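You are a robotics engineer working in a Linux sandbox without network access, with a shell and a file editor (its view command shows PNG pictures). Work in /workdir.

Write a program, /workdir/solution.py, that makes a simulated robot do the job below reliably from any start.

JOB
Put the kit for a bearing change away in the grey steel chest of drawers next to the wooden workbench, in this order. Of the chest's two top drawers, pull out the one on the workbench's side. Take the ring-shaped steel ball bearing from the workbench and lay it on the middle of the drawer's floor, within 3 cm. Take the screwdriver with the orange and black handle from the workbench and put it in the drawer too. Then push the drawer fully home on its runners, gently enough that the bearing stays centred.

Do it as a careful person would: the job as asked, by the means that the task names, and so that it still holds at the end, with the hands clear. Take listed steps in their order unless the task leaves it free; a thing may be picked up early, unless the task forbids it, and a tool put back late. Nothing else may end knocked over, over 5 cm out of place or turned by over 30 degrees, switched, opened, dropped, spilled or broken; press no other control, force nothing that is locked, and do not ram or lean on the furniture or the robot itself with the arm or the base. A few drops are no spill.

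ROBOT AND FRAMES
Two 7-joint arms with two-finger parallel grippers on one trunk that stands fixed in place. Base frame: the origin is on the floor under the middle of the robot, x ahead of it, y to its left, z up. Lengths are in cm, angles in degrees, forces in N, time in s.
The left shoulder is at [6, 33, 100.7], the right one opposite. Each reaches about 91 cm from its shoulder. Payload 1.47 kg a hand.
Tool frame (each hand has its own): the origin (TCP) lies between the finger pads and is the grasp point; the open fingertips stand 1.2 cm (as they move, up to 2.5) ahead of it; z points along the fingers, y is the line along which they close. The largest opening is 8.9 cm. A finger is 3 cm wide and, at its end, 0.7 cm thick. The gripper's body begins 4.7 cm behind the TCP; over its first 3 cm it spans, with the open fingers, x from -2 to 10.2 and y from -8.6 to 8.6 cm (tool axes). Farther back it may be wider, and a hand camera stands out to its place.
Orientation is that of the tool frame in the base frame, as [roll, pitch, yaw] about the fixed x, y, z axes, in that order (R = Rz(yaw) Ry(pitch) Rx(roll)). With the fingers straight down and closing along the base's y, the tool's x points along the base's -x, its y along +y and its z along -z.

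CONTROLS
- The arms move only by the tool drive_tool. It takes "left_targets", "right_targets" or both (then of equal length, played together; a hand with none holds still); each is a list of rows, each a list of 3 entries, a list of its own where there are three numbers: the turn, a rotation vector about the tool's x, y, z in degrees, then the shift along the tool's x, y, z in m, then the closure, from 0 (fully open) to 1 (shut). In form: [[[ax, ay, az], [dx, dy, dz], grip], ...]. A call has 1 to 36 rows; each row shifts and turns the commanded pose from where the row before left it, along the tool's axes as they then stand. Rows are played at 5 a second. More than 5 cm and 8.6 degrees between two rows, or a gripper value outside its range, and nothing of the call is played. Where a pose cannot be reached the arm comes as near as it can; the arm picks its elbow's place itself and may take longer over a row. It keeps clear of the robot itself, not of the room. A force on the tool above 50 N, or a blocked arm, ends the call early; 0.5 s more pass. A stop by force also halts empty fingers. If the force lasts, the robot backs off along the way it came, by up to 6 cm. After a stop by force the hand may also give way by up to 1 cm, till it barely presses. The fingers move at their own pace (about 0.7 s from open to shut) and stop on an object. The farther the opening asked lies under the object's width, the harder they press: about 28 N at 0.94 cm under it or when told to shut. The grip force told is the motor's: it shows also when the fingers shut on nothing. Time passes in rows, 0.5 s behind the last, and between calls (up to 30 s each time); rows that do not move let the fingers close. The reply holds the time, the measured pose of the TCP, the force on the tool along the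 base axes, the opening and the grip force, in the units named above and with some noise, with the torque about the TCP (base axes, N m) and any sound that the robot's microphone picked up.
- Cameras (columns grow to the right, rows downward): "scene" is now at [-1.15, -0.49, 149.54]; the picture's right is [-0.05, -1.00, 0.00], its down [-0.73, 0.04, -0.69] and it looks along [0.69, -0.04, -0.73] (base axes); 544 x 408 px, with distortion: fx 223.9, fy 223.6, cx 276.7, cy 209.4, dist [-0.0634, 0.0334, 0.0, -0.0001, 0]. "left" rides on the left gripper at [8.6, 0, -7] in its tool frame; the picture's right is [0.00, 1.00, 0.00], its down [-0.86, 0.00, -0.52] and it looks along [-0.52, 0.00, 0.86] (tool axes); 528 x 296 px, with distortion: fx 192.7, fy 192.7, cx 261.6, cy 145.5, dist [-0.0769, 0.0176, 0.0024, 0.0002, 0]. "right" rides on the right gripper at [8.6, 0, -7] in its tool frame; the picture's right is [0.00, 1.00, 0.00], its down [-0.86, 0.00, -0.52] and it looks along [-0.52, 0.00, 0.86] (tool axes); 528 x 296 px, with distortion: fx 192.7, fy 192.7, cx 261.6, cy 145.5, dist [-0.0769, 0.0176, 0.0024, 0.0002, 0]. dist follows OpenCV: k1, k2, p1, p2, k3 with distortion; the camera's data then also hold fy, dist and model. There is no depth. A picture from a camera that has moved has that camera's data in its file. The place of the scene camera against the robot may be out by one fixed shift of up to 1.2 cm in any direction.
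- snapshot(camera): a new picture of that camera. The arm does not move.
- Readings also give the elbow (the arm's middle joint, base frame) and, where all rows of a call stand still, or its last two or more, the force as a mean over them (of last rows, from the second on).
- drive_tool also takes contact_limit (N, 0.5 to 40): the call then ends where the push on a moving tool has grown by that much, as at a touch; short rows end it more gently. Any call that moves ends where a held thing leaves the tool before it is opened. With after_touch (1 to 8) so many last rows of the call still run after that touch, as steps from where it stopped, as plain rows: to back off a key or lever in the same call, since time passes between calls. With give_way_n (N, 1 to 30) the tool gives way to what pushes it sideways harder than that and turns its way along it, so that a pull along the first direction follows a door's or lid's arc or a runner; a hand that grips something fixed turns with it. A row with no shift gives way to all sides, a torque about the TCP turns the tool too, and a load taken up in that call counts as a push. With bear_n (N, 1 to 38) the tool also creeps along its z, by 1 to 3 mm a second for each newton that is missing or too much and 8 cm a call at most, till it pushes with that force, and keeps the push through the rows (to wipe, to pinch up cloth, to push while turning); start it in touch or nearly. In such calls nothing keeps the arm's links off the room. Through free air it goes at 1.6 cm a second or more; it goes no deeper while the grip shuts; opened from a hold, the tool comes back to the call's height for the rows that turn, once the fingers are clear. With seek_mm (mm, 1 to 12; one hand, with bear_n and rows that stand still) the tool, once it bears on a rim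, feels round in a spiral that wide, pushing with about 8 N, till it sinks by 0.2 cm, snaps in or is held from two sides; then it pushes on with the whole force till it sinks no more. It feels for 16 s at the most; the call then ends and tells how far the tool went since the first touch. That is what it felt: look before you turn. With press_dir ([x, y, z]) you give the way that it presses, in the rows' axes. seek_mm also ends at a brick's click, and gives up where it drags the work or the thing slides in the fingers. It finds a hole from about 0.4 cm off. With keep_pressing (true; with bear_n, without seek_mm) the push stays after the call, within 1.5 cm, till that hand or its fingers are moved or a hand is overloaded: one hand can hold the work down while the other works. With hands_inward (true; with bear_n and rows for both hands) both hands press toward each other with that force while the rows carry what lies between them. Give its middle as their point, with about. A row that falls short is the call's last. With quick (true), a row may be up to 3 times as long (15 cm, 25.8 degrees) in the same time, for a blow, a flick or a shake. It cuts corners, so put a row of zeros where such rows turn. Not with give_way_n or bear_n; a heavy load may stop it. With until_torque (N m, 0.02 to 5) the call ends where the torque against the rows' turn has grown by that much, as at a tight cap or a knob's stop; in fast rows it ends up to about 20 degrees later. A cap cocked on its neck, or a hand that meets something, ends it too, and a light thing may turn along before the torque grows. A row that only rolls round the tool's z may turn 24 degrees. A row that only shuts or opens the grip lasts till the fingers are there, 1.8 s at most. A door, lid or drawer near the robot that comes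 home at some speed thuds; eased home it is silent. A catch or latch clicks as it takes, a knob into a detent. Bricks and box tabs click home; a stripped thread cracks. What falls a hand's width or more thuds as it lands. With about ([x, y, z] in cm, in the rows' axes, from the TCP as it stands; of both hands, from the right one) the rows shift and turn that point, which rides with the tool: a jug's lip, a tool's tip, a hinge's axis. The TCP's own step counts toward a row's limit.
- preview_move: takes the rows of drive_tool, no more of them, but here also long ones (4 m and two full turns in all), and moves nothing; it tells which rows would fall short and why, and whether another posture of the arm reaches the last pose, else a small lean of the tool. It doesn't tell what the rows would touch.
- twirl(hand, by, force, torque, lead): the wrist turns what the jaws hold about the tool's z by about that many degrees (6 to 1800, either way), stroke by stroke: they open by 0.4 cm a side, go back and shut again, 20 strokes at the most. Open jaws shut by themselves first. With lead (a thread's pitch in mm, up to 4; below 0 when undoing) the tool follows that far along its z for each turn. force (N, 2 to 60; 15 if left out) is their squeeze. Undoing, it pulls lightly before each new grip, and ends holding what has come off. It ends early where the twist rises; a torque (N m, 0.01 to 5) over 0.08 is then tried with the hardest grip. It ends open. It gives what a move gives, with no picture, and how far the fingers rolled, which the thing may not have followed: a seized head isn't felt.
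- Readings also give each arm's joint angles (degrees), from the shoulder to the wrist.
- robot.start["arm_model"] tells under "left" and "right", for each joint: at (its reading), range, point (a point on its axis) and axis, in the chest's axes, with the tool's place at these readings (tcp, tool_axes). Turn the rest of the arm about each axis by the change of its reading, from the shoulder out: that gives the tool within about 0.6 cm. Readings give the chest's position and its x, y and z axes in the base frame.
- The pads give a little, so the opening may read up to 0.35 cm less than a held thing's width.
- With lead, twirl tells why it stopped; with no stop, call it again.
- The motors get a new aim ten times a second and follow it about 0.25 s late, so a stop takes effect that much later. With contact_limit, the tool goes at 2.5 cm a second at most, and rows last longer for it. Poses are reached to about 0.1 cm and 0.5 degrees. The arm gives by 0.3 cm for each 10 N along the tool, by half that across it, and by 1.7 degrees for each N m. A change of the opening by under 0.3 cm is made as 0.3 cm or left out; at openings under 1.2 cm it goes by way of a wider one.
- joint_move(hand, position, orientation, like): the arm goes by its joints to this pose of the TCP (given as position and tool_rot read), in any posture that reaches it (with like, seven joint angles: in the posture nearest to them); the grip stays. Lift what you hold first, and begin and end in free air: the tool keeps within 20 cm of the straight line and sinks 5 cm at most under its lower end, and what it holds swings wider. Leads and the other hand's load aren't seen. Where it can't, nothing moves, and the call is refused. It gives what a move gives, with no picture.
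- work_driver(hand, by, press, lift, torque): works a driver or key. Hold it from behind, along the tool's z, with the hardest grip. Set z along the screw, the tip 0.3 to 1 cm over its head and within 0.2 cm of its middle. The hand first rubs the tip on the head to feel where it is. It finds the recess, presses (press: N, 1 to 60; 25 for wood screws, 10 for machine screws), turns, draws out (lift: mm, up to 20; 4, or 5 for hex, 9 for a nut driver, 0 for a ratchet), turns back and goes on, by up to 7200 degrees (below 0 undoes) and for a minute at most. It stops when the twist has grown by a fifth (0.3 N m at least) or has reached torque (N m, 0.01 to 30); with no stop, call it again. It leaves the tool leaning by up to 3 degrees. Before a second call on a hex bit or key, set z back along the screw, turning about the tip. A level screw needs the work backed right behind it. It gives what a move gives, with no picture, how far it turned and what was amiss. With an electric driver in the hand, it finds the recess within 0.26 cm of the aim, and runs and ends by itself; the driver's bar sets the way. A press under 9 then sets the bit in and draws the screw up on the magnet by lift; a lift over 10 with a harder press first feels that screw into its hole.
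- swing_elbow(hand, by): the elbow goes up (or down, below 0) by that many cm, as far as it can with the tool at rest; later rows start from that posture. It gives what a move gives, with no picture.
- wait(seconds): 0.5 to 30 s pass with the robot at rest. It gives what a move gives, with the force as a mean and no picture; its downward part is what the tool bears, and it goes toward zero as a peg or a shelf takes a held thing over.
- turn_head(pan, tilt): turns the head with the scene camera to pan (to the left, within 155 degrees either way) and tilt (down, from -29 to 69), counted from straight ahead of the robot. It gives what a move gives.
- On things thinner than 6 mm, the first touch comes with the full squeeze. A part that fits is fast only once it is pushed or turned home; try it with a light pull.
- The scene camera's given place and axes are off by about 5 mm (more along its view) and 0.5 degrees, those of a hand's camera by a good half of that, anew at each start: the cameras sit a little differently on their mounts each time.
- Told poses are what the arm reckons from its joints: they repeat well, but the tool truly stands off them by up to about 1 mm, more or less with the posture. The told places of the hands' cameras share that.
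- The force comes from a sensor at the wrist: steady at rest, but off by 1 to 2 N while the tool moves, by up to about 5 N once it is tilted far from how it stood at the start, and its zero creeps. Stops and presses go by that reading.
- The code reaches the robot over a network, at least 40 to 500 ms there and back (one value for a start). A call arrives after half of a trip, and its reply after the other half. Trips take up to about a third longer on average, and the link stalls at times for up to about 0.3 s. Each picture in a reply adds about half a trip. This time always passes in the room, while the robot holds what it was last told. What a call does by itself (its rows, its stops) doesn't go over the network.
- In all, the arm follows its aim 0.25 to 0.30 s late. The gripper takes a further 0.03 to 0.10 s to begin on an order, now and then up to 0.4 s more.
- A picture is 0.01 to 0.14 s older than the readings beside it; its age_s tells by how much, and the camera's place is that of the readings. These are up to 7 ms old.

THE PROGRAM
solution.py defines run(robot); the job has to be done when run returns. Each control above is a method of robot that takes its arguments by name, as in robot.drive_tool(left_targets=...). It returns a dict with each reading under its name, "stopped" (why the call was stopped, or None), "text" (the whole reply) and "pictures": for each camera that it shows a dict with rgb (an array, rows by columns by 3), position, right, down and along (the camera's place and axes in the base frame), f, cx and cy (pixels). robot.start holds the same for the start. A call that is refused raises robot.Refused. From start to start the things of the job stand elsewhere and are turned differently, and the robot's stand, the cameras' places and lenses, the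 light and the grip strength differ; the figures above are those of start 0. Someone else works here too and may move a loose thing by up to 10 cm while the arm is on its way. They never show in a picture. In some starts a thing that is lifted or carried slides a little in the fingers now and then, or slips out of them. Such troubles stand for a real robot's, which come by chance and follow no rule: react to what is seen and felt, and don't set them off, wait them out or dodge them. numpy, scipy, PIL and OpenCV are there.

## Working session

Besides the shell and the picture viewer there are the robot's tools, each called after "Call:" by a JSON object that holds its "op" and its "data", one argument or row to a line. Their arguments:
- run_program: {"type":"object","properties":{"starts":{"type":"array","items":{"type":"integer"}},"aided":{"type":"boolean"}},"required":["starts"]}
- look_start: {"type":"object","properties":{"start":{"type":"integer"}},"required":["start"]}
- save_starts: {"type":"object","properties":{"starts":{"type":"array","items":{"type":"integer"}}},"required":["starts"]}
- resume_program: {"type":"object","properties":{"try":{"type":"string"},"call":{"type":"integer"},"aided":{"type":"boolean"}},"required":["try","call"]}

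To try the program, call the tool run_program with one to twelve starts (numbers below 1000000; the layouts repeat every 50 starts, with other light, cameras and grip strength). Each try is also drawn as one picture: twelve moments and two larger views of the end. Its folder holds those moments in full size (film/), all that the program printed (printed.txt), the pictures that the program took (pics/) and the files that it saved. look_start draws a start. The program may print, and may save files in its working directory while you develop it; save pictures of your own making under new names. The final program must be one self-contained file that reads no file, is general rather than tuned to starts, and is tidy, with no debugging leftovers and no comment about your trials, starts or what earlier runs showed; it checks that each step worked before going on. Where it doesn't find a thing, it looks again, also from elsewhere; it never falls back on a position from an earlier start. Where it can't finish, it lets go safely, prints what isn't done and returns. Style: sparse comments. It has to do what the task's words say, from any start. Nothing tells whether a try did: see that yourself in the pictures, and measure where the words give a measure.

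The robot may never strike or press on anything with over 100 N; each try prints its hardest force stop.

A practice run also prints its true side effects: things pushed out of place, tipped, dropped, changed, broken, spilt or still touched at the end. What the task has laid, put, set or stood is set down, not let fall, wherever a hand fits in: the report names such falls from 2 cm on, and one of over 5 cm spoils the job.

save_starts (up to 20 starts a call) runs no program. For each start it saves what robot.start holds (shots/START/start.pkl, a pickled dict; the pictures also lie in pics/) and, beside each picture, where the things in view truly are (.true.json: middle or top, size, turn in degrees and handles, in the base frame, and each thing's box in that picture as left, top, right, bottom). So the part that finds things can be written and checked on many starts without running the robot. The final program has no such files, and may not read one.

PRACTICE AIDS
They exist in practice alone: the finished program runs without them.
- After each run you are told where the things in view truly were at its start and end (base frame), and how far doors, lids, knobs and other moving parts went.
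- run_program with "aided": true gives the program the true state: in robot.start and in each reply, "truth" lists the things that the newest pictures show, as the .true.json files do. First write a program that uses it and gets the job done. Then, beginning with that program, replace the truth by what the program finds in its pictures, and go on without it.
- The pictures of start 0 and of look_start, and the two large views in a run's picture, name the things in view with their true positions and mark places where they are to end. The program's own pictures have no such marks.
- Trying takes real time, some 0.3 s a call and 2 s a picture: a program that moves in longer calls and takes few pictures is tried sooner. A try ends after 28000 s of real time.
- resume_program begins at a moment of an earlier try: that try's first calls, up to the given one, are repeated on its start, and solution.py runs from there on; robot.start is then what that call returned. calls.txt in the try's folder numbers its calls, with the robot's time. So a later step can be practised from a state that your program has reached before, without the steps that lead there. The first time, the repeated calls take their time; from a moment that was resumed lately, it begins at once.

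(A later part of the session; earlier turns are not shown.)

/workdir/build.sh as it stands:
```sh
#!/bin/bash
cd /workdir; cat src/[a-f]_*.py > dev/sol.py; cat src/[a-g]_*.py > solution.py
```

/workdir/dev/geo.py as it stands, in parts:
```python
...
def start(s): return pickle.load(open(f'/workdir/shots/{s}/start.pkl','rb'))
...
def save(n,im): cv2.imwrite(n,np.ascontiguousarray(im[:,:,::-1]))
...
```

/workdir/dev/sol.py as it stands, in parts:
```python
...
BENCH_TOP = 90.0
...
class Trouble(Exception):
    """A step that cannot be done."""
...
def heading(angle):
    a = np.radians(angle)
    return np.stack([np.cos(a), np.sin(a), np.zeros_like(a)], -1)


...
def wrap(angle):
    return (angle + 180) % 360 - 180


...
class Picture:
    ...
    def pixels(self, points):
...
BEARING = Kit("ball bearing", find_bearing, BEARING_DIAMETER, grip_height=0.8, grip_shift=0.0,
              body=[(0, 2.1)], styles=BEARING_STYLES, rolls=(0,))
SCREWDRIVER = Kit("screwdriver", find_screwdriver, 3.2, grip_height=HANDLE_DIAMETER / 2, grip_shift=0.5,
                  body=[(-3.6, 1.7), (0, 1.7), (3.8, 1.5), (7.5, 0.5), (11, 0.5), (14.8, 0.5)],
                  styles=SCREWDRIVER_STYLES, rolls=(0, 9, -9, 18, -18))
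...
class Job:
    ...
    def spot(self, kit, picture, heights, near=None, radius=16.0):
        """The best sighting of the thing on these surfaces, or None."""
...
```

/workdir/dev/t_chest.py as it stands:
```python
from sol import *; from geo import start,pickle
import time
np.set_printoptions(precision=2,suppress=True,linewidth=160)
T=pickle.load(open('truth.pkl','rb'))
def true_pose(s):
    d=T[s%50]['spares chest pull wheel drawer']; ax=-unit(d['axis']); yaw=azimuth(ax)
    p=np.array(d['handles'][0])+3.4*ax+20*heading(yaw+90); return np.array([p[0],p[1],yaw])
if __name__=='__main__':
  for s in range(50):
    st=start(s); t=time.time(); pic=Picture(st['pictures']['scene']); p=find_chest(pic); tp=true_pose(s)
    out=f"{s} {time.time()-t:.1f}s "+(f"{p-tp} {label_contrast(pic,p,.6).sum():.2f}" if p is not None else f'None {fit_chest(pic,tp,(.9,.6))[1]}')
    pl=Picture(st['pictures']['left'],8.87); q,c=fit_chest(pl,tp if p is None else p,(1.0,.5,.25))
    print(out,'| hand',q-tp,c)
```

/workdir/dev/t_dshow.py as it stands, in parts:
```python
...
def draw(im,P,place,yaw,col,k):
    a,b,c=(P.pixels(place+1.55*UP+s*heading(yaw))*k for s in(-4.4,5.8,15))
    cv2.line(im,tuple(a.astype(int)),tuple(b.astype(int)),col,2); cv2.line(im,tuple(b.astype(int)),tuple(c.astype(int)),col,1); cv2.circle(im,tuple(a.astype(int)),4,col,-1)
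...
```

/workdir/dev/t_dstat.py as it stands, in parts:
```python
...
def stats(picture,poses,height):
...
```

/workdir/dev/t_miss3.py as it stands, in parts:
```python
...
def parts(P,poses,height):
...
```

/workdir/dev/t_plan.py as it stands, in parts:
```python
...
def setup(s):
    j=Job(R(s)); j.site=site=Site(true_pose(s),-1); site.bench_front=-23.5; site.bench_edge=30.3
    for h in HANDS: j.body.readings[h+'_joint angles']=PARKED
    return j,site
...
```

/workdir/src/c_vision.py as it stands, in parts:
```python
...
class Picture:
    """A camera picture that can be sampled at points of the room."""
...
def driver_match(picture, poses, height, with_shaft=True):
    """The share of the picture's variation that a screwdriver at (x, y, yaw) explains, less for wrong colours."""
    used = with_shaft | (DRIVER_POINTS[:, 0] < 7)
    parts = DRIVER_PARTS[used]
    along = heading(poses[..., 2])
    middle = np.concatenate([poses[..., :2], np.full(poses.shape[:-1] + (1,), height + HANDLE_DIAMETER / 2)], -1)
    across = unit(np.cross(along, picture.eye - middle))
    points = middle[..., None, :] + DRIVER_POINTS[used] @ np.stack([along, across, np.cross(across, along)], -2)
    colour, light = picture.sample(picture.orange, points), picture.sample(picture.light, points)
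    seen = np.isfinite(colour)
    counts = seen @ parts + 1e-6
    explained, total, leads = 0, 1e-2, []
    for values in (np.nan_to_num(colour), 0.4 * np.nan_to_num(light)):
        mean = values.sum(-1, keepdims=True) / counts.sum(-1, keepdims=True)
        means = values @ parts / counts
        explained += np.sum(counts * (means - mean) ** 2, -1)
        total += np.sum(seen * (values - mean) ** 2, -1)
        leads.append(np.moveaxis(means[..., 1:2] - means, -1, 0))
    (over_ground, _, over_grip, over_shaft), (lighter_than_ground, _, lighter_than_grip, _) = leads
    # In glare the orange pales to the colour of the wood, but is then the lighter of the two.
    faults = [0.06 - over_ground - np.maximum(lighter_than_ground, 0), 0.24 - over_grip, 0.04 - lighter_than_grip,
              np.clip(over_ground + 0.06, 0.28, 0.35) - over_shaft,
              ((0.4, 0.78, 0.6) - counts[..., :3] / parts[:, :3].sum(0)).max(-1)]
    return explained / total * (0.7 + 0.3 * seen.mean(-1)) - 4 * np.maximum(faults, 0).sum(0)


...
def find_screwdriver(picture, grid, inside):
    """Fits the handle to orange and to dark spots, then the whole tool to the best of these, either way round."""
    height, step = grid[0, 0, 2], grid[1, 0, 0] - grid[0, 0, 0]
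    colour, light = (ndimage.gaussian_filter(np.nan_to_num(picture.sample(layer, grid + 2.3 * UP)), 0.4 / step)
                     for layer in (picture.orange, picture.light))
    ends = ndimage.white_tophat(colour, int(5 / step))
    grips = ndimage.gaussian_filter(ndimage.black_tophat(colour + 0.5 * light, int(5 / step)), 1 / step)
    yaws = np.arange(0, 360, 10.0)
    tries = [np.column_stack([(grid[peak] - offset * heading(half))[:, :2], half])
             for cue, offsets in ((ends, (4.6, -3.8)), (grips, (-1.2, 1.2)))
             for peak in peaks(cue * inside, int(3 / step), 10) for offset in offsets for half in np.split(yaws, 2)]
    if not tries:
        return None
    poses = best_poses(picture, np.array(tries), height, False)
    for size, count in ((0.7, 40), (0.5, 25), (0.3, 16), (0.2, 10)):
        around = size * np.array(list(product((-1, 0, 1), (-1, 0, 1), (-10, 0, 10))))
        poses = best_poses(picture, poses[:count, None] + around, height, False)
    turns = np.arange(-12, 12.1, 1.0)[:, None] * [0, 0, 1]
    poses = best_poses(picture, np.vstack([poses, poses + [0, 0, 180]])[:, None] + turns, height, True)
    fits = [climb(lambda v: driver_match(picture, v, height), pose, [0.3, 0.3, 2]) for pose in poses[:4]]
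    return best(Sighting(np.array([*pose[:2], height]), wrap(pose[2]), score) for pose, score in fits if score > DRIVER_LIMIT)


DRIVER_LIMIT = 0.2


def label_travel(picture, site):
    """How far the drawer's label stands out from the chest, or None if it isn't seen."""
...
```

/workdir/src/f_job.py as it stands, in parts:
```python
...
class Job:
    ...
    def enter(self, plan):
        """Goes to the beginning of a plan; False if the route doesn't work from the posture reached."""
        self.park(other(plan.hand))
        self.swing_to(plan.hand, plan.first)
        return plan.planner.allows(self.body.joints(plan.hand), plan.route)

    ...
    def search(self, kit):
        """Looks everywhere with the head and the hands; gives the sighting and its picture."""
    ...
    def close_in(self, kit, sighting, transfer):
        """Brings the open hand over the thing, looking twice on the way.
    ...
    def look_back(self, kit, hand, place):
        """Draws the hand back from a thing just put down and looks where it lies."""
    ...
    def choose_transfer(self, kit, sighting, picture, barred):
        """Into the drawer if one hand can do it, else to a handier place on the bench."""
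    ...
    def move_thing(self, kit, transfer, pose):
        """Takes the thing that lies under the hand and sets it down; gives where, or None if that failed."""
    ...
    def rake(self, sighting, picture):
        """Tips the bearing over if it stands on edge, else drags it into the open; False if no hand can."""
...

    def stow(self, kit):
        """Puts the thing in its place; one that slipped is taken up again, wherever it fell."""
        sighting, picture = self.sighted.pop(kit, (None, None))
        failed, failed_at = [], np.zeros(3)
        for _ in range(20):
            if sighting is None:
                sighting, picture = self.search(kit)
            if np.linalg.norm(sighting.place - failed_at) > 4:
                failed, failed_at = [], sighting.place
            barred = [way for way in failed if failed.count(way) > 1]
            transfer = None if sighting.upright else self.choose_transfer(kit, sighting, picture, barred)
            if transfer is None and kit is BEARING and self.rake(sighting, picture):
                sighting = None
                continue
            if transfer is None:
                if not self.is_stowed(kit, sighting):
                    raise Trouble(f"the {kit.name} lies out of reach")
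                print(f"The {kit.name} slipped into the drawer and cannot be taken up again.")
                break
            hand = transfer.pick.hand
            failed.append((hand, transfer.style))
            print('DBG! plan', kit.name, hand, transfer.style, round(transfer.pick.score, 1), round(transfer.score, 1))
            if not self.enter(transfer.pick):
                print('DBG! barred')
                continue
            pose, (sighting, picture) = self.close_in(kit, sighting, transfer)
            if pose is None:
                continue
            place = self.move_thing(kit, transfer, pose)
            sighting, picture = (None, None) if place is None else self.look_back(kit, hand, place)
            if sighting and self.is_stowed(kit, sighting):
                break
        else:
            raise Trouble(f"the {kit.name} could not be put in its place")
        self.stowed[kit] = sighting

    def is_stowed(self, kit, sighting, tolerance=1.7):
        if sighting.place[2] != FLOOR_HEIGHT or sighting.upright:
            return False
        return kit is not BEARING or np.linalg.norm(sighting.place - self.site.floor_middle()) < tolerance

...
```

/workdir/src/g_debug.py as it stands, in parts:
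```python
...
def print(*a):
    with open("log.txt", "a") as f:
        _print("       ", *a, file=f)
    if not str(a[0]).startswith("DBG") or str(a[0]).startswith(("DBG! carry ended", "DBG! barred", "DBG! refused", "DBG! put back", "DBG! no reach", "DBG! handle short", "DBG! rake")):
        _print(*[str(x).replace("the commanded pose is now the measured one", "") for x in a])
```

View /workdir/pics/zdiff.png

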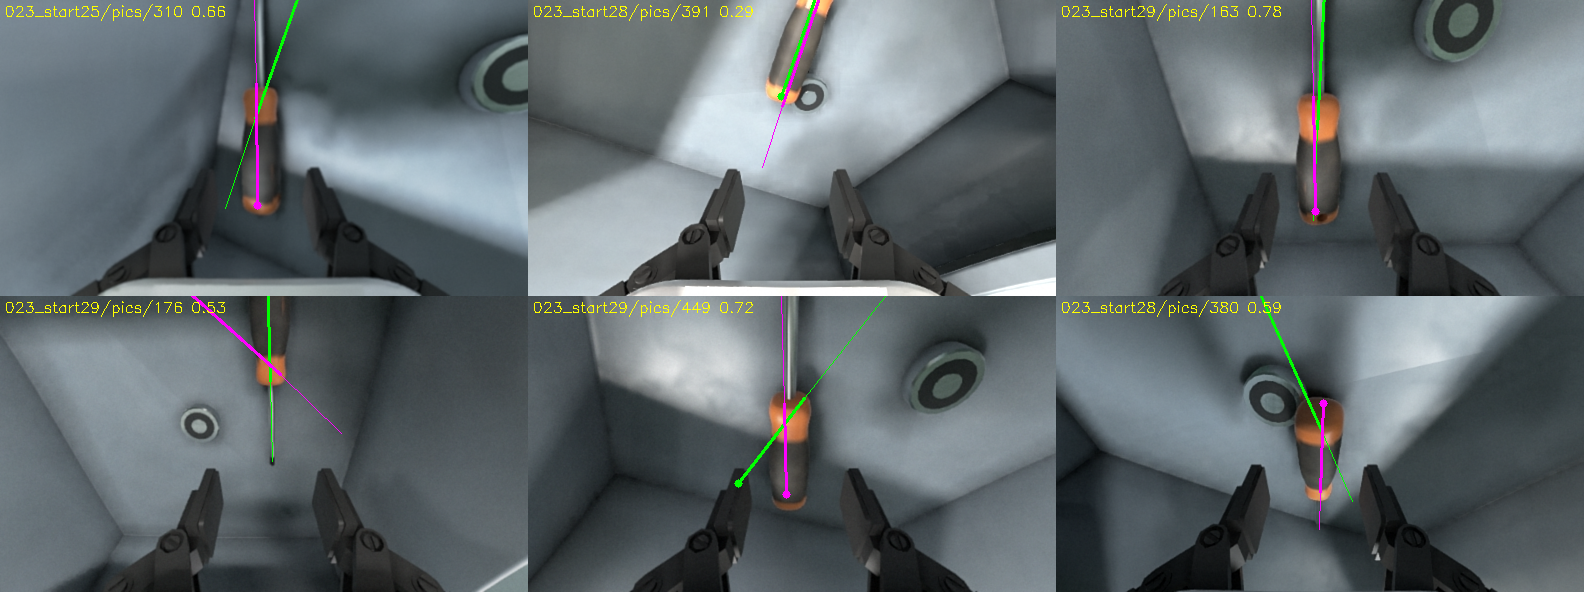

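```bash
cd /workdir && python3 - <<'E'
s=open('src/c_vision.py').read()
s=s.replace("""DRIVER_LIMIT = 0.2


""","").replace("score > DRIVER_LIMIT","score > 0.55")
open('src/c_vision.py','w').write(s)
E
./build.sh; cd dev; export OMP_NUM_THREADS=1 OPENBLAS_NUM_THREADS=1; cat > t_d50.py <<'E'
from t_plan import *
np.set_printoptions(precision=2,suppress=True)
R=[];t=time.time()
for s in range(50):
    j,site=setup(s); P=Picture(start(s)['pictures']['scene'])
    g=j.spot(SCREWDRIVER,P,[BENCH_TOP]); tr=T[s]['cross screwdriver']
    if g is None: print(s,'none'); continue
    e=np.linalg.norm(g.place[:2]-tr['handles'][0][:2]); a=abs(wrap(g.yaw-tr['yaw'])); R.append((g.score,e,a))
    if e>3 or a>6: print(s,g,e,a)
print(len(R),np.percentile(R,[0,50,100],axis=0),(time.time()-t)/50)
E
python3 t_d50.py; grep -n "DBG! \(plan\|carry\|look\|placed\|search\|rake\|grip\|set\)" ../runs/023_start28/log.txt | cut -c1-170 | sed -n 1,60p
```

```text
0 none
1 Sighting(place=array([82.65, -9.98, 90.  ]), yaw=np.float64(-176.61788367071574), score=np.float64(0.5750116566269451), upright=False) 34.834858388733 156.38211632928426
4 none
7 none
9 none
12 Sighting(place=array([ 81.28, -10.1 ,  90.  ]), yaw=np.float64(-179.14769159554407), score=np.float64(0.5554692803248462), upright=False) 3.550011593994381 11.852308404455925
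20 Sighting(place=array([ 82.33, -24.39,  90.  ]), yaw=np.float64(176.52503942092278), score=np.float64(0.5902877906682615), upright=False) 25.592057507414616 84.52503942092278
22 none
25 Sighting(place=array([ 83.09, -16.22,  90.  ]), yaw=np.float64(-179.8367818878554), score=np.float64(0.6169345906714873), upright=False) 21.781210724813466 35.16321811214459
26 none
33 none
34 Sighting(place=array([ 77.15, -19.82,  90.  ]), yaw=np.float64(176.56368474232812), score=np.float64(0.584278116250532), upright=False) 12.522965139850779 164.56368474232812
36 none
41 Sighting(place=array([ 83.81, -15.28,  90.  ]), yaw=np.float64(-179.220738901269), score=np.float64(0.571151172304316), upright=False) 26.1160870683603 164.779261098731
42 [[  0.56   0.03   0.02]
 [  0.74   1.13   1.82]
 [  0.86  34.83 164.78]] 0.4262260389328003
50:        DBG! plan ball bearing right Style(lean=17, flip=0, shift=0.75, cost=0.0) -0.7 -1.3
57:        DBG! look ball bearing 1 Sighting(place=array([ 30.31, -12.74,  90.  ]), yaw=0.0, score=0.9665307950973511, upright=False)
60:        DBG! look ball bearing 2 Sighting(place=array([ 30.15, -12.73,  90.  ]), yaw=0.0, score=0.913226957321167, upright=False)
63:        DBG! carry -0.5 [23.4  -0.05 72.1 ]
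65:        DBG! grip 4.13 [ 0.2 -0.1 -0.2]
71:        DBG! set [-0.03  0.17  0.08] 4.13 [0.1 0.  0.1]
75:        DBG! placed Sighting(place=array([47.34, 24.66, 69.4 ]), yaw=0.0, score=0.82673668384552, upright=False) [46.93 24.62 69.4 ]
76:        DBG! plan screwdriver right Style(lean=0, flip=0, shift=0.0, cost=0.0) -7.5 -9.3
86:        DBG! look screwdriver 1 None
96:        DBG! search screwdriver Sighting(place=array([ 60.04, -49.35,  90.  ]), yaw=53.67365343120085, score=0.7522159053404207, upright=False)
97:        DBG! plan screwdriver right Style(lean=0, flip=0, shift=0.0, cost=0.0) -7.5 -9.2
104:        DBG! look screwdriver 1 None
114:        DBG! search screwdriver Sighting(place=array([ 60.08, -49.38,  90.  ]), yaw=54.04673073638753, score=0.7495736986315897, upright=False)
115:        DBG! plan screwdriver right Style(lean=13, flip=0, shift=0.0, cost=0.0) -8.1 -10.0
123:        DBG! look screwdriver 1 Sighting(place=array([ 59.61, -47.11,  90.  ]), yaw=50.06648526070663, score=0.7225228508786529, upright=False)
126:        DBG! look screwdriver 2 Sighting(place=array([ 59.63, -46.95,  90.  ]), yaw=50.35803225692453, score=0.6818535366033983, upright=False)
129:        DBG! carry -1.9 [ 9.67  4.39 72.13]
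131:        DBG! grip 3.4 [-0.4  0.1  0. ]
137:        DBG! set [0.06 0.1  0.03] 3.4 [ 0.1 -0.3 -0.4]
141:        DBG! placed Sighting(place=array([32.75, 21.01, 69.4 ]), yaw=-33.350838840952065, score=0.711515584249581, upright=False) [46.93 24.62 69.4 ]
142:        DBG! plan screwdriver right Style(lean=13, flip=0, shift=0.0, cost=0.0) -0.3 -1.1
150:        DBG! look screwdriver 1 Sighting(place=array([32.74, 20.95, 69.4 ]), yaw=-33.11855531986123, score=0.733588050211216, upright=False)
153:        DBG! look screwdriver 2 Sighting(place=array([32.89, 20.83, 69.4 ]), yaw=-32.77223141501952, score=0.7290596452302716, upright=False)
156:        DBG! carry -0.8 [ 9.67  4.39 72.13]
158:        DBG! grip 3.35 [ 0.4  0.1 -0.4]
178:        DBG! search screwdriver None
182:        DBG! search screwdriver None
187:        DBG! search screwdriver Sighting(place=array([31.37, 30.24, 69.4 ]), yaw=-53.755725967868216, score=0.7286133520281132, upright=False)
188:        DBG! plan screwdriver left Style(lean=13, flip=0, shift=0.0, cost=0.0) -2.0 -3.4
194:        DBG! plan screwdriver left Style(lean=13, flip=0, shift=0.0, cost=0.0) -1.9 -3.4
200:        DBG! look screwdriver 1 Sighting(place=array([31.99, 30.29, 69.4 ]), yaw=-51.97407367046196, score=0.8480249972236164, upright=False)
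203:        DBG! look screwdriver 2 Sighting(place=array([31.93, 30.34, 69.4 ]), yaw=-51.63955224369545, score=0.8080229252996383, upright=False)
206:        DBG! carry -1.1 [ 9.67 -4.39 72.13]
208:        DBG! grip 3.0 [ 0.  -0.1 -0.6]
214:        DBG! set [-0.01  0.01  0.45] 3.0 [-0.5 -0.4 -0.5]
218:        DBG! placed Sighting(place=array([32.57, 28.97, 69.4 ]), yaw=28.747542353131593, score=0.8197919857574771, upright=False) [46.93 24.62 69.4 ]
219:        DBG! plan screwdriver left Style(lean=13, flip=0, shift=0.0, cost=0.0) -0.4 -1.2
227:        DBG! look screwdriver 1 Sighting(place=array([32.59, 29.  , 69.4 ]), yaw=28.600905085766698, score=0.8309940289176626, upright=False)
230:        DBG! look screwdriver 2 Sighting(place=array([32.43, 28.88, 69.4 ]), yaw=28.608114731108174, score=0.7751100290209167, upright=False)
233:        DBG! carry -0.9 [ 9.67 -4.39 72.13]
235:        DBG! grip 3.0 [-0.3 -0.9 -0.3]
254:        DBG! search screwdriver Sighting(place=array([43.62, 26.03, 69.4 ]), yaw=109.8420487465757, score=0.7791388451446268, upright=False)
255:        DBG! plan screwdriver right Style(lean=0, flip=0, shift=0.0, cost=0.0) -1.4 -4.0
263:        DBG! look screwdriver 1 None
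272:        DBG! search screwdriver Sighting(place=array([43.62, 26.03, 69.4 ]), yaw=109.87072873737554, score=0.776673476669936, upright=False)
273:        DBG! plan screwdriver right Style(lean=0, flip=0, shift=0.0, cost=0.0) -1.4 -4.0
281:        DBG! look screwdriver 1 None
290:        DBG! search screwdriver Sighting(place=array([43.62, 26.02, 69.4 ]), yaw=109.8698974953578, score=0.7764328521641858, upright=False)
291:        DBG! plan screwdriver left Style(lean=0, flip=180, shift=0.0, cost=0.0) -1.2 -4.2
300:        DBG! look screwdriver 1 None
310:        DBG! search screwdriver Sighting(place=array([43.63, 26.03, 69.4 ]), yaw=109.92115635954451, score=0.7789559054557725, upright=False)
311:        DBG! plan screwdriver left Style(lean=0, flip=180, shift=0.0, cost=0.0) -1.2 -4.2
320:        DBG! look screwdriver 1 None
330:        DBG! search screwdriver Sighting(place=array([43.62, 26.03, 69.4 ]), yaw=109.85731760252281, score=0.7784197723733647, upright=False)
331:        DBG! plan screwdriver left Style(lean=0, flip=0, shift=0.0, cost=0.0) -1.9 -4.4
344:        DBG! look screwdriver 1 Sighting(place=array([43.1 , 27.56, 69.4 ]), yaw=109.0547372099312, score=0.7153383162346845, upright=False)
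347:        DBG! look screwdriver 2 Sighting(place=array([43.14, 27.44, 69.4 ]), yaw=109.03887569828834, score=0.7553699032998945, upright=False)
350:        DBG! carry None None
363:        DBG! search screwdriver Sighting(place=array([43.61, 26.03, 69.4 ]), yaw=110.03284933138781, score=0.7858921836440756, upright=False)
364:        DBG! plan screwdriver left Style(lean=0, flip=0, shift=0.0, cost=0.0) -1.8 -4.3
```

```bash
cd /workdir/dev; export OMP_NUM_THREADS=1 OPENBLAS_NUM_THREADS=1; cat > t_d51.py <<'E'
from t_dshow import *
from t_plan import start
ims=[]
for s in (1,20,25,34,41,12):
    j,site=setup(s); d=start(s)['pictures']['scene']; P=Picture(d)
    g=j.spot(SCREWDRIVER,P,[BENCH_TOP])
    if not g: continue
    E,T,M,c,sn=stats(P,np.array([*g.place[:2],g.yaw]),90); print(s,round(g.score,2),'col',M[0]+.5*M[1],'red',M[0],'light',M[2],'E/T',E/T)
    im=cv2.resize(np.array(d['rgb']),None,fx=4,fy=4,interpolation=cv2.INTER_CUBIC); draw(im,P,g.place+2.5*heading(g.yaw+90),g.yaw,(255,0,255),4)
    u=(P.pixels(g.place)*4).astype(int); ims.append(im[u[1]-150:u[1]+150,u[0]-250:u[0]+250])
ims+=[0*ims[0]]*(-len(ims)%3)
Image.fromarray(np.vstack([np.hstack(ims[k:k+3]) for k in range(0,len(ims),3)])).save('../pics/zdiff.png')
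E
python3 t_d51.py
```

```text
1 0.58 col [0.08 0.42 0.11 0.02] red [0.03 0.2  0.05 0.01] light [4.08 4.56 4.23 3.78] E/T [0.65 0.67 0.42]
20 0.59 col [ 0.01  0.34  0.05 -0.05] red [ 0.    0.17  0.02 -0.03] light [4.1  4.44 4.27 3.8 ] E/T [0.7  0.72 0.37]
25 0.62 col [ 0.01  0.33  0.05 -0.06] red [-0.    0.16  0.01 -0.04] light [4.01 4.43 4.11 3.78] E/T [0.65 0.68 0.5 ]
34 0.58 col [-0.    0.34  0.04 -0.05] red [-0.02  0.16  0.   -0.05] light [4.06 4.39 4.19 3.81] E/T [0.65 0.68 0.37]
41 0.57 col [ 0.03  0.39  0.06 -0.02] red [ 0.01  0.19  0.03 -0.01] light [4.21 4.62 4.36 3.89] E/T [0.66 0.73 0.35]
12 0.56 col [ 0.08  0.45  0.14 -0.  ] red [ 0.01  0.19  0.05 -0.02] light [3.94 4.52 4.08 3.68] E/T [0.61 0.64 0.44]
```

View /workdir/pics/zdiff.png

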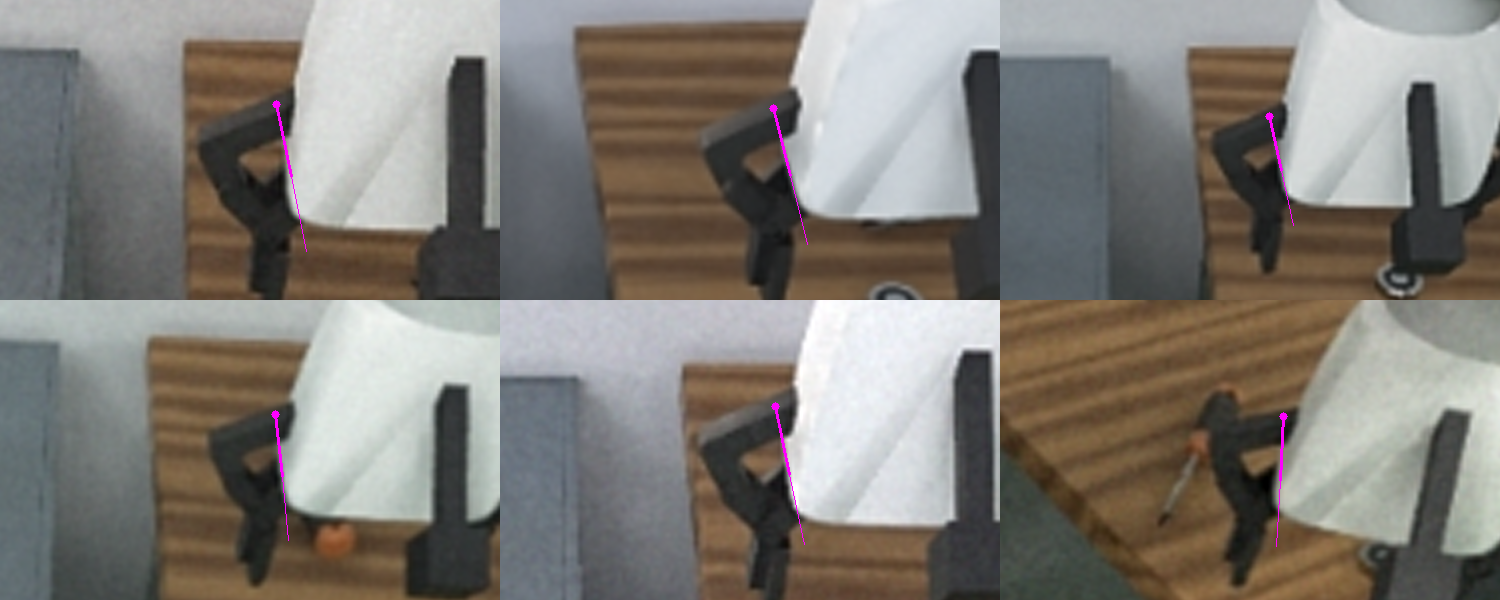

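```bash
cd /workdir && python3 - <<'E'
s=open('src/c_vision.py').read()
old=s[s.index("    explained, total, leads = 0"):s.index("    return explained / total * (0.7")]
new='''    explained, total, means = 0, 1e-2, []
    for values in (np.nan_to_num(colour), 0.4 * np.nan_to_num(light)):
        mean = values.sum(-1, keepdims=True) / counts.sum(-1, keepdims=True)
        means.append(values @ parts / counts)
        explained += np.sum(counts * (means[-1] - mean) ** 2, -1)
        total += np.sum(seen * (values - mean) ** 2, -1)
    (ground, orange, grip, shaft), (ground_light, orange_light, grip_light, _) = (np.moveaxis(m, -1, 0) for m in means)
    # In glare the orange pales to the colour of the wood, but is then the lighter of the two.
    faults = [0.06 - (orange - ground) - np.maximum(orange_light - ground_light, 0),
              0.24 - (orange - grip), 0.04 - (orange_light - grip_light),
              np.clip(orange - ground + 0.06, 0.28, 0.35) - (orange - shaft), (height == BENCH_TOP) * (0.2 - ground),
              ((0.4, 0.78, 0.6) - counts[..., :3] / parts[:, :3].sum(0)).max(-1)]
'''
s=s.replace(old,new)
open('src/c_vision.py','w').write(s)

s=open('src/f_job.py').read()
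old=s[s.index("    def stow(self, kit):"):s.index("    def is_stowed(")]
new='''    def stow(self, kit):
        """Puts the thing in its place; one that slipped is taken up again, wherever it fell."""
        sighting, picture = self.sighted.pop(kit, (None, None))
        failed, failed_at = [], np.zeros(3)
        for _ in range(20):
            if sighting is None:
                sighting, picture = self.search(kit)
            if np.linalg.norm(sighting.place - failed_at) > 4:
                failed, failed_at = [], sighting.place
            barred = [way for way in failed if failed.count(way) > 1]
            transfer = None if sighting.upright else self.choose_transfer(kit, sighting, picture, barred)
            if (transfer is None or len(failed) > 4) and self.is_stowed(kit, sighting):
                print(f"The {kit.name} slipped into its place and cannot be taken up again.")
                break
            if transfer is None:
                if not (kit is BEARING and self.rake(sighting, picture)):
                    raise Trouble(f"the {kit.name} lies out of reach")
                sighting = None
                continue
            hand = transfer.pick.hand
            failed.append((hand, transfer.style))
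            print('DBG! plan', kit.name, hand, transfer.style, round(transfer.pick.score, 1), round(transfer.score, 1))
            if not self.enter(transfer.pick):
                print('DBG! barred')
                continue
            pose, (sighting, picture) = self.close_in(kit, sighting, transfer)
            if pose is None:
                continue
            place = self.move_thing(kit, transfer, pose)
            sighting, picture = (None, None) if place is None else self.look_back(kit, hand, place)
            if sighting and self.is_stowed(kit, sighting):
                break
        else:
            raise Trouble(f"the {kit.name} could not be put in its place")
        self.stowed[kit] = sighting

'''
s=s.replace(old,new)
open('src/f_job.py','w').write(s)
E
./build.sh; cd dev; export OMP_NUM_THREADS=1 OPENBLAS_NUM_THREADS=1; python3 t_d50.py; python3 t_dtest.py pos | tail -22; cat ../build_drop.sh; cat drop_hook.py
```

```text
0 none
1 none
4 none
7 none
9 none
12 none
20 none
22 none
25 none
26 none
33 none
34 none
36 none
41 none
36 [[0.65 0.03 0.02]
 [0.75 1.06 1.5 ]
 [0.86 2.59 3.44]] 0.38680569648742674
023_start28/pics/236_right.png miss 69.4 0.65 1.52 0.9
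023_start28/pics/251_left.png miss 69.4 0.68 1.3 0.7
023_start28/pics/266_left.png miss 69.4 0.68 1.24 0.8
023_start28/pics/338_right.png miss 69.4 0.58 1.34 0.9
023_start28/pics/360_right.png miss 69.4 0.59 1.35 1.0
023_start28/pics/380_left.png look 69.4 0.59 7.67 20.5
023_start28/pics/391_right.png look 69.4 None 99 99
023_start28/pics/396_right.png miss 69.4 0.61 1.58 0.9
023_start28/pics/410_right.png miss 69.4 0.61 1.51 1.0
023_start28/pics/423_right.png miss 69.4 0.64 1.51 0.9
023_start28/pics/437_left.png miss 69.4 0.69 1.26 0.7
023_start28/pics/451_left.png miss 69.4 0.69 1.27 0.8
023_start28/pics/522_right.png miss 69.4 0.58 1.34 1.1
023_start28/pics/543_right.png miss 69.4 0.61 1.33 1.0
023_start29/pics/163_left.png look 69.4 0.78 9.37 177.3
023_start29/pics/176_left.png look 69.4 None 99 99
023_start29/pics/449_left.png look 69.4 0.72 2.5 32.0
[[  0.     0.     0.  ]
 [  0.62   0.     0.01]
 [  0.75   0.01   0.06]
 [  0.85   1.34   0.96]
 [  0.89  99.   177.34]] 111.7972822189331
#!/bin/bash
cd /workdir; ./build.sh; printf '\nSEED, WHICH, DROPS = None, "%s", %s\n' "$1" "$2" >> solution.py; cat dev/drop_hook.py >> solution.py


# ---- development only: let the kit fall into the drawer and see whether it is recovered
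RNG = np.random.default_rng(SEED)
_carry, _stow = Job.carry, Job.stow
STATE = {"drop": False}


def carry(self, kit, hand, plan):
    if not STATE["drop"]:
        return _carry(self, kit, hand, plan)
    STATE["drop"] = False
    body, site = self.body, self.site
    body.move(hand, [plan.lift], speed=8)
    self.withdraw(hand)
    planner = self.planner(hand, kit.opening, kit.held_spheres(kit.styles[0]))
    p0, r0 = body.aim[hand]
    for _ in range(60):
        p = site.at(RNG.uniform(8, 20) - site.pulled, RNG.uniform(-8, 13), RNG.uniform(90, 99.5))
        r = r0 @ Rotation.from_rotvec(RNG.normal(0, 1, 3) * [12, 20, 40], degrees=True).as_matrix()
        if planner.allows(body.joints(hand), [(p0, r0), (p, r)]):
            body.move(hand, [(p, r)])
            break
    body.grip(hand, kit.opening)
    body.call("wait", seconds=2)
    body.move(hand, [(p0, r0)])
    body.grip(hand, 0)
    self.park()
    body.call("turn_head", pan=15, tilt=55)
    reply = body.call("snapshot", camera="scene")
    for t in reply.get("truth", []):
        if kit.name in t["name"]:
            c = np.array(t.get("centre") or t.get("middle"))
            _print("DROP from", (site.local(p) + [site.pulled, 0, 0]).round(0), "to", (site.local(c) + [site.pulled, 0, 0]).round(1),
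                   {k: v for k, v in t.items() if k in ("yaw", "tilt")})
            break
    else:
        _print("DROP from", (site.local(p) + [site.pulled, 0, 0]).round(0), "not in view")
    return False


def stow(self, kit):
    _stow(self, kit)
    if kit.name == WHICH and not STATE.get("done"):
        STATE["done"] = True
        for _ in range(DROPS):
            STATE["drop"] = True
            self.sighted[kit] = self.stowed[kit], self.overview
            _stow(self, kit)


Job.carry, Job.stow = carry, stow
```

```bash
cd /workdir && ./build_drop.sh "screwdriver" 3 && tail -3 solution.py
```

```text
Job.carry, Job.stow = carry, stow
```

Call:
{"op": "run_program", "data": {
  "starts": [28,29,31],
  "aided": true
}}

```text
start 28: the program ran to its end; ended at 164 s after 109 calls; force stops 0; side effects: ball bearing on the floor; ball bearing was dropped, not set down; picture: runs/024_start28/film.png
truly, at the start (base frame, cm): spares chest pull wheel drawer middle [64.9, 25.0, 75.2], slid to 0.0 (shut 0.0, open 33.7); ball bearing middle [30.4, -12.5, 90.6], turned 96.0 degrees; cross screwdriver middle [63.3, -43.0, 91.5], turned 51.0 degrees; pull wheel middle [69.0, 36.0, 91.4], turned -90.0 degrees
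truly, at the end (base frame, cm): spares chest pull wheel drawer middle [38.7, 25.0, 75.2], slid to 26.15 (shut 0.0, open 33.7); spares chest pull wheel drawer tray top [46.9, 25.0, 69.4], turned -90.0 degrees; cross screwdriver middle [63.3, -43.0, 91.5], turned 51.0 degrees; spanner middle [74.4, -40.0, 90.4], turned -90.0 degrees; adjustable spanner middle [42.4, -50.0, 90.8], turned -5.0 degrees; hex key middle [50.0, -65.0, 90.2], turned -70.0 degrees; seal jaw middle [70.0, -77.0, 92.0], turned -96.0 degrees; rubber mallet middle [50.0, -80.0, 92.9], turned 0.0 degrees; cartridge heater middle [77.9, -77.6, 90.6], turned -96.0 degrees
truly, parts that move: spares chest pull wheel drawer slides from 0 (shut) to 337 (open) mm: 0 at the start, 0 to 261.5 on the way, 261.5 at the end; spares chest relay drawer slides from 0 (shut) to 337 (open) mm: 0 at the start, 0 to 0 on the way, 0 at the end; spares chest coding foil reel drawer slides from 0 (shut) to 337 (open) mm: 0 at the start, 0 to 0 on the way, 0 at the end; spares chest seal jaw drawer slides from 0 (shut) to 337 (open) mm: 0 at the start, 0 to 0 on the way, 0 at the end
DBG! carry ended stopped in row 13 (right hand): the held thing left the tool;  [35.59 10.6  99.57] 0.0
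Stopped: the ball bearing was not found. Not done: lay the bearing on the middle of its floor; put the screwdriver in; see that both lie in place; push the drawer home.

start 29: the program ran to its end; ended at 479 s after 256 calls; force stops 0; side effects: fitter screwdriver was dropped, not set down; picture: runs/024_start29/film.png
truly, at the start (base frame, cm): spares chest pull wheel drawer middle [69.9, 25.0, 75.2], slid to 0.0 (shut 0.0, open 33.7); ball bearing middle [61.7, -12.0, 90.6], turned 25.0 degrees; cross screwdriver middle [55.2, -29.1, 91.5], turned 68.0 degrees
truly, at the end (base frame, cm): spares chest pull wheel drawer middle [69.9, 25.0, 75.2], slid to -0.0 (shut 0.0, open 33.7); ball bearing middle [78.2, 25.0, 70.0], turned 26.0 degrees; cross screwdriver middle [73.7, 33.6, 70.2], turned 1.0 degrees; adjustable spanner middle [46.3, -50.0, 90.8], turned -5.0 degrees
truly, parts that move: spares chest pull wheel drawer slides from 0 (shut) to 337 (open) mm: 0 at the start, 0 to 313.4 on the way, -0 at the end; spares chest relay drawer slides from 0 (shut) to 337 (open) mm: 0 at the start, 0 to 0 on the way, 0 at the end; spares chest coding foil reel drawer slides from 0 (shut) to 337 (open) mm: 0 at the start, 0 to 0 on the way, 0 at the end; spares chest seal jaw drawer slides from 0 (shut) to 337 (open) mm: 0 at the start, 0 to 0 on the way, 0 at the end
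DROP from [16.  2. 99.] to [20.4  0.9 70.9] {'yaw': -37.0, 'tilt': 101}
DBG! barred
DBG! barred
DROP from [14. -1. 98.] to [19.5  2.6 70.9] {'yaw': -67.0, 'tilt': 22}
DBG! barred
DBG! barred
DROP from [18. -1. 91.] to [15.7 -5.1 70.2] {'yaw': 28.0, 'tilt': 157}
Done: the bearing and the screwdriver are in the drawer, and it is shut.

start 31: the program ran to its end; ended at 509 s after 300 calls; force stops 0; side effects: fitter screwdriver was dropped, not set down; cross screwdriver was let fall 20 cm into its place; picture: runs/024_start31/film.png
truly, at the start (base frame, cm): spares chest pull wheel drawer middle [64.9, 30.0, 75.2], slid to 0.0 (shut 0.0, open 33.7); ball bearing middle [50.6, -15.7, 90.6], turned 65.0 degrees; cross screwdriver middle [34.6, -21.1, 91.5], turned 141.0 degrees; pull wheel middle [69.0, 41.0, 91.4], turned -90.0 degrees; pull wheel middle [69.0, 50.0, 91.4], turned -90.0 degrees; pull wheel middle [69.0, 59.0, 91.4], turned -90.0 degrees; sample tote middle [73.0, 50.0, 92.0], turned -90.0 degrees; pull wheel middle [77.0, 45.0, 91.4], turned -90.0 degrees; pull wheel middle [77.0, 55.0, 91.4], turned -90.0 degrees; spanner middle [70.9, -35.0, 90.4], turned -90.0 degrees; adjustable spanner middle [38.9, -45.0, 90.8], turned -5.0 degrees
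truly, at the end (base frame, cm): spares chest pull wheel drawer middle [38.7, 30.0, 75.2], slid to 26.23 (shut 0.0, open 33.7); ball bearing middle [46.9, 29.8, 70.0], turned 66.0 degrees; spares chest pull wheel drawer tray top [46.8, 30.0, 69.4], turned -90.0 degrees; cross screwdriver middle [29.0, 25.4, 78.6], turned -172.0 degrees; spanner middle [70.9, -35.0, 90.4], turned -90.0 degrees; adjustable spanner middle [38.9, -45.0, 90.8], turned -5.0 degrees; hex key middle [50.0, -60.0, 90.2], turned -70.0 degrees; seal jaw middle [70.0, -72.0, 92.0], turned -96.0 degrees; rubber mallet middle [50.0, -75.0, 92.9], turned 0.0 degrees; cartridge heater middle [77.9, -72.6, 90.6], turned -96.0 degrees
truly, parts that move: spares chest pull wheel drawer slides from 0 (shut) to 337 (open) mm: 0 at the start, 0 to 262.7 on the way, 262.3 at the end; spares chest relay drawer slides from 0 (shut) to 337 (open) mm: 0 at the start, 0 to 0 on the way, 0 at the end; spares chest coding foil reel drawer slides from 0 (shut) to 337 (open) mm: 0 at the start, 0 to 0 on the way, 0 at the end; spares chest seal jaw drawer slides from 0 (shut) to 337 (open) mm: 0 at the start, 0 to 0 on the way, 0 at the end
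DROP from [11.  9. 95.] to [15.   5.2 70.7] {'yaw': 9.0, 'tilt': 79}
DROP from [ 9.  7. 90.] to [19.1  5.4 70.2] {'yaw': -76.0, 'tilt': 173}
DBG! no reach [0.03 0.15 0.52]
DBG! no reach [-0.09  0.14  0.38]
DROP from [12.  4. 99.] to [ 5.4  4.5 78.6] {'yaw': -172.0, 'tilt': 122}
Stopped: the screwdriver was not found. Not done: put the screwdriver in; see that both lie in place; push the drawer home.
```

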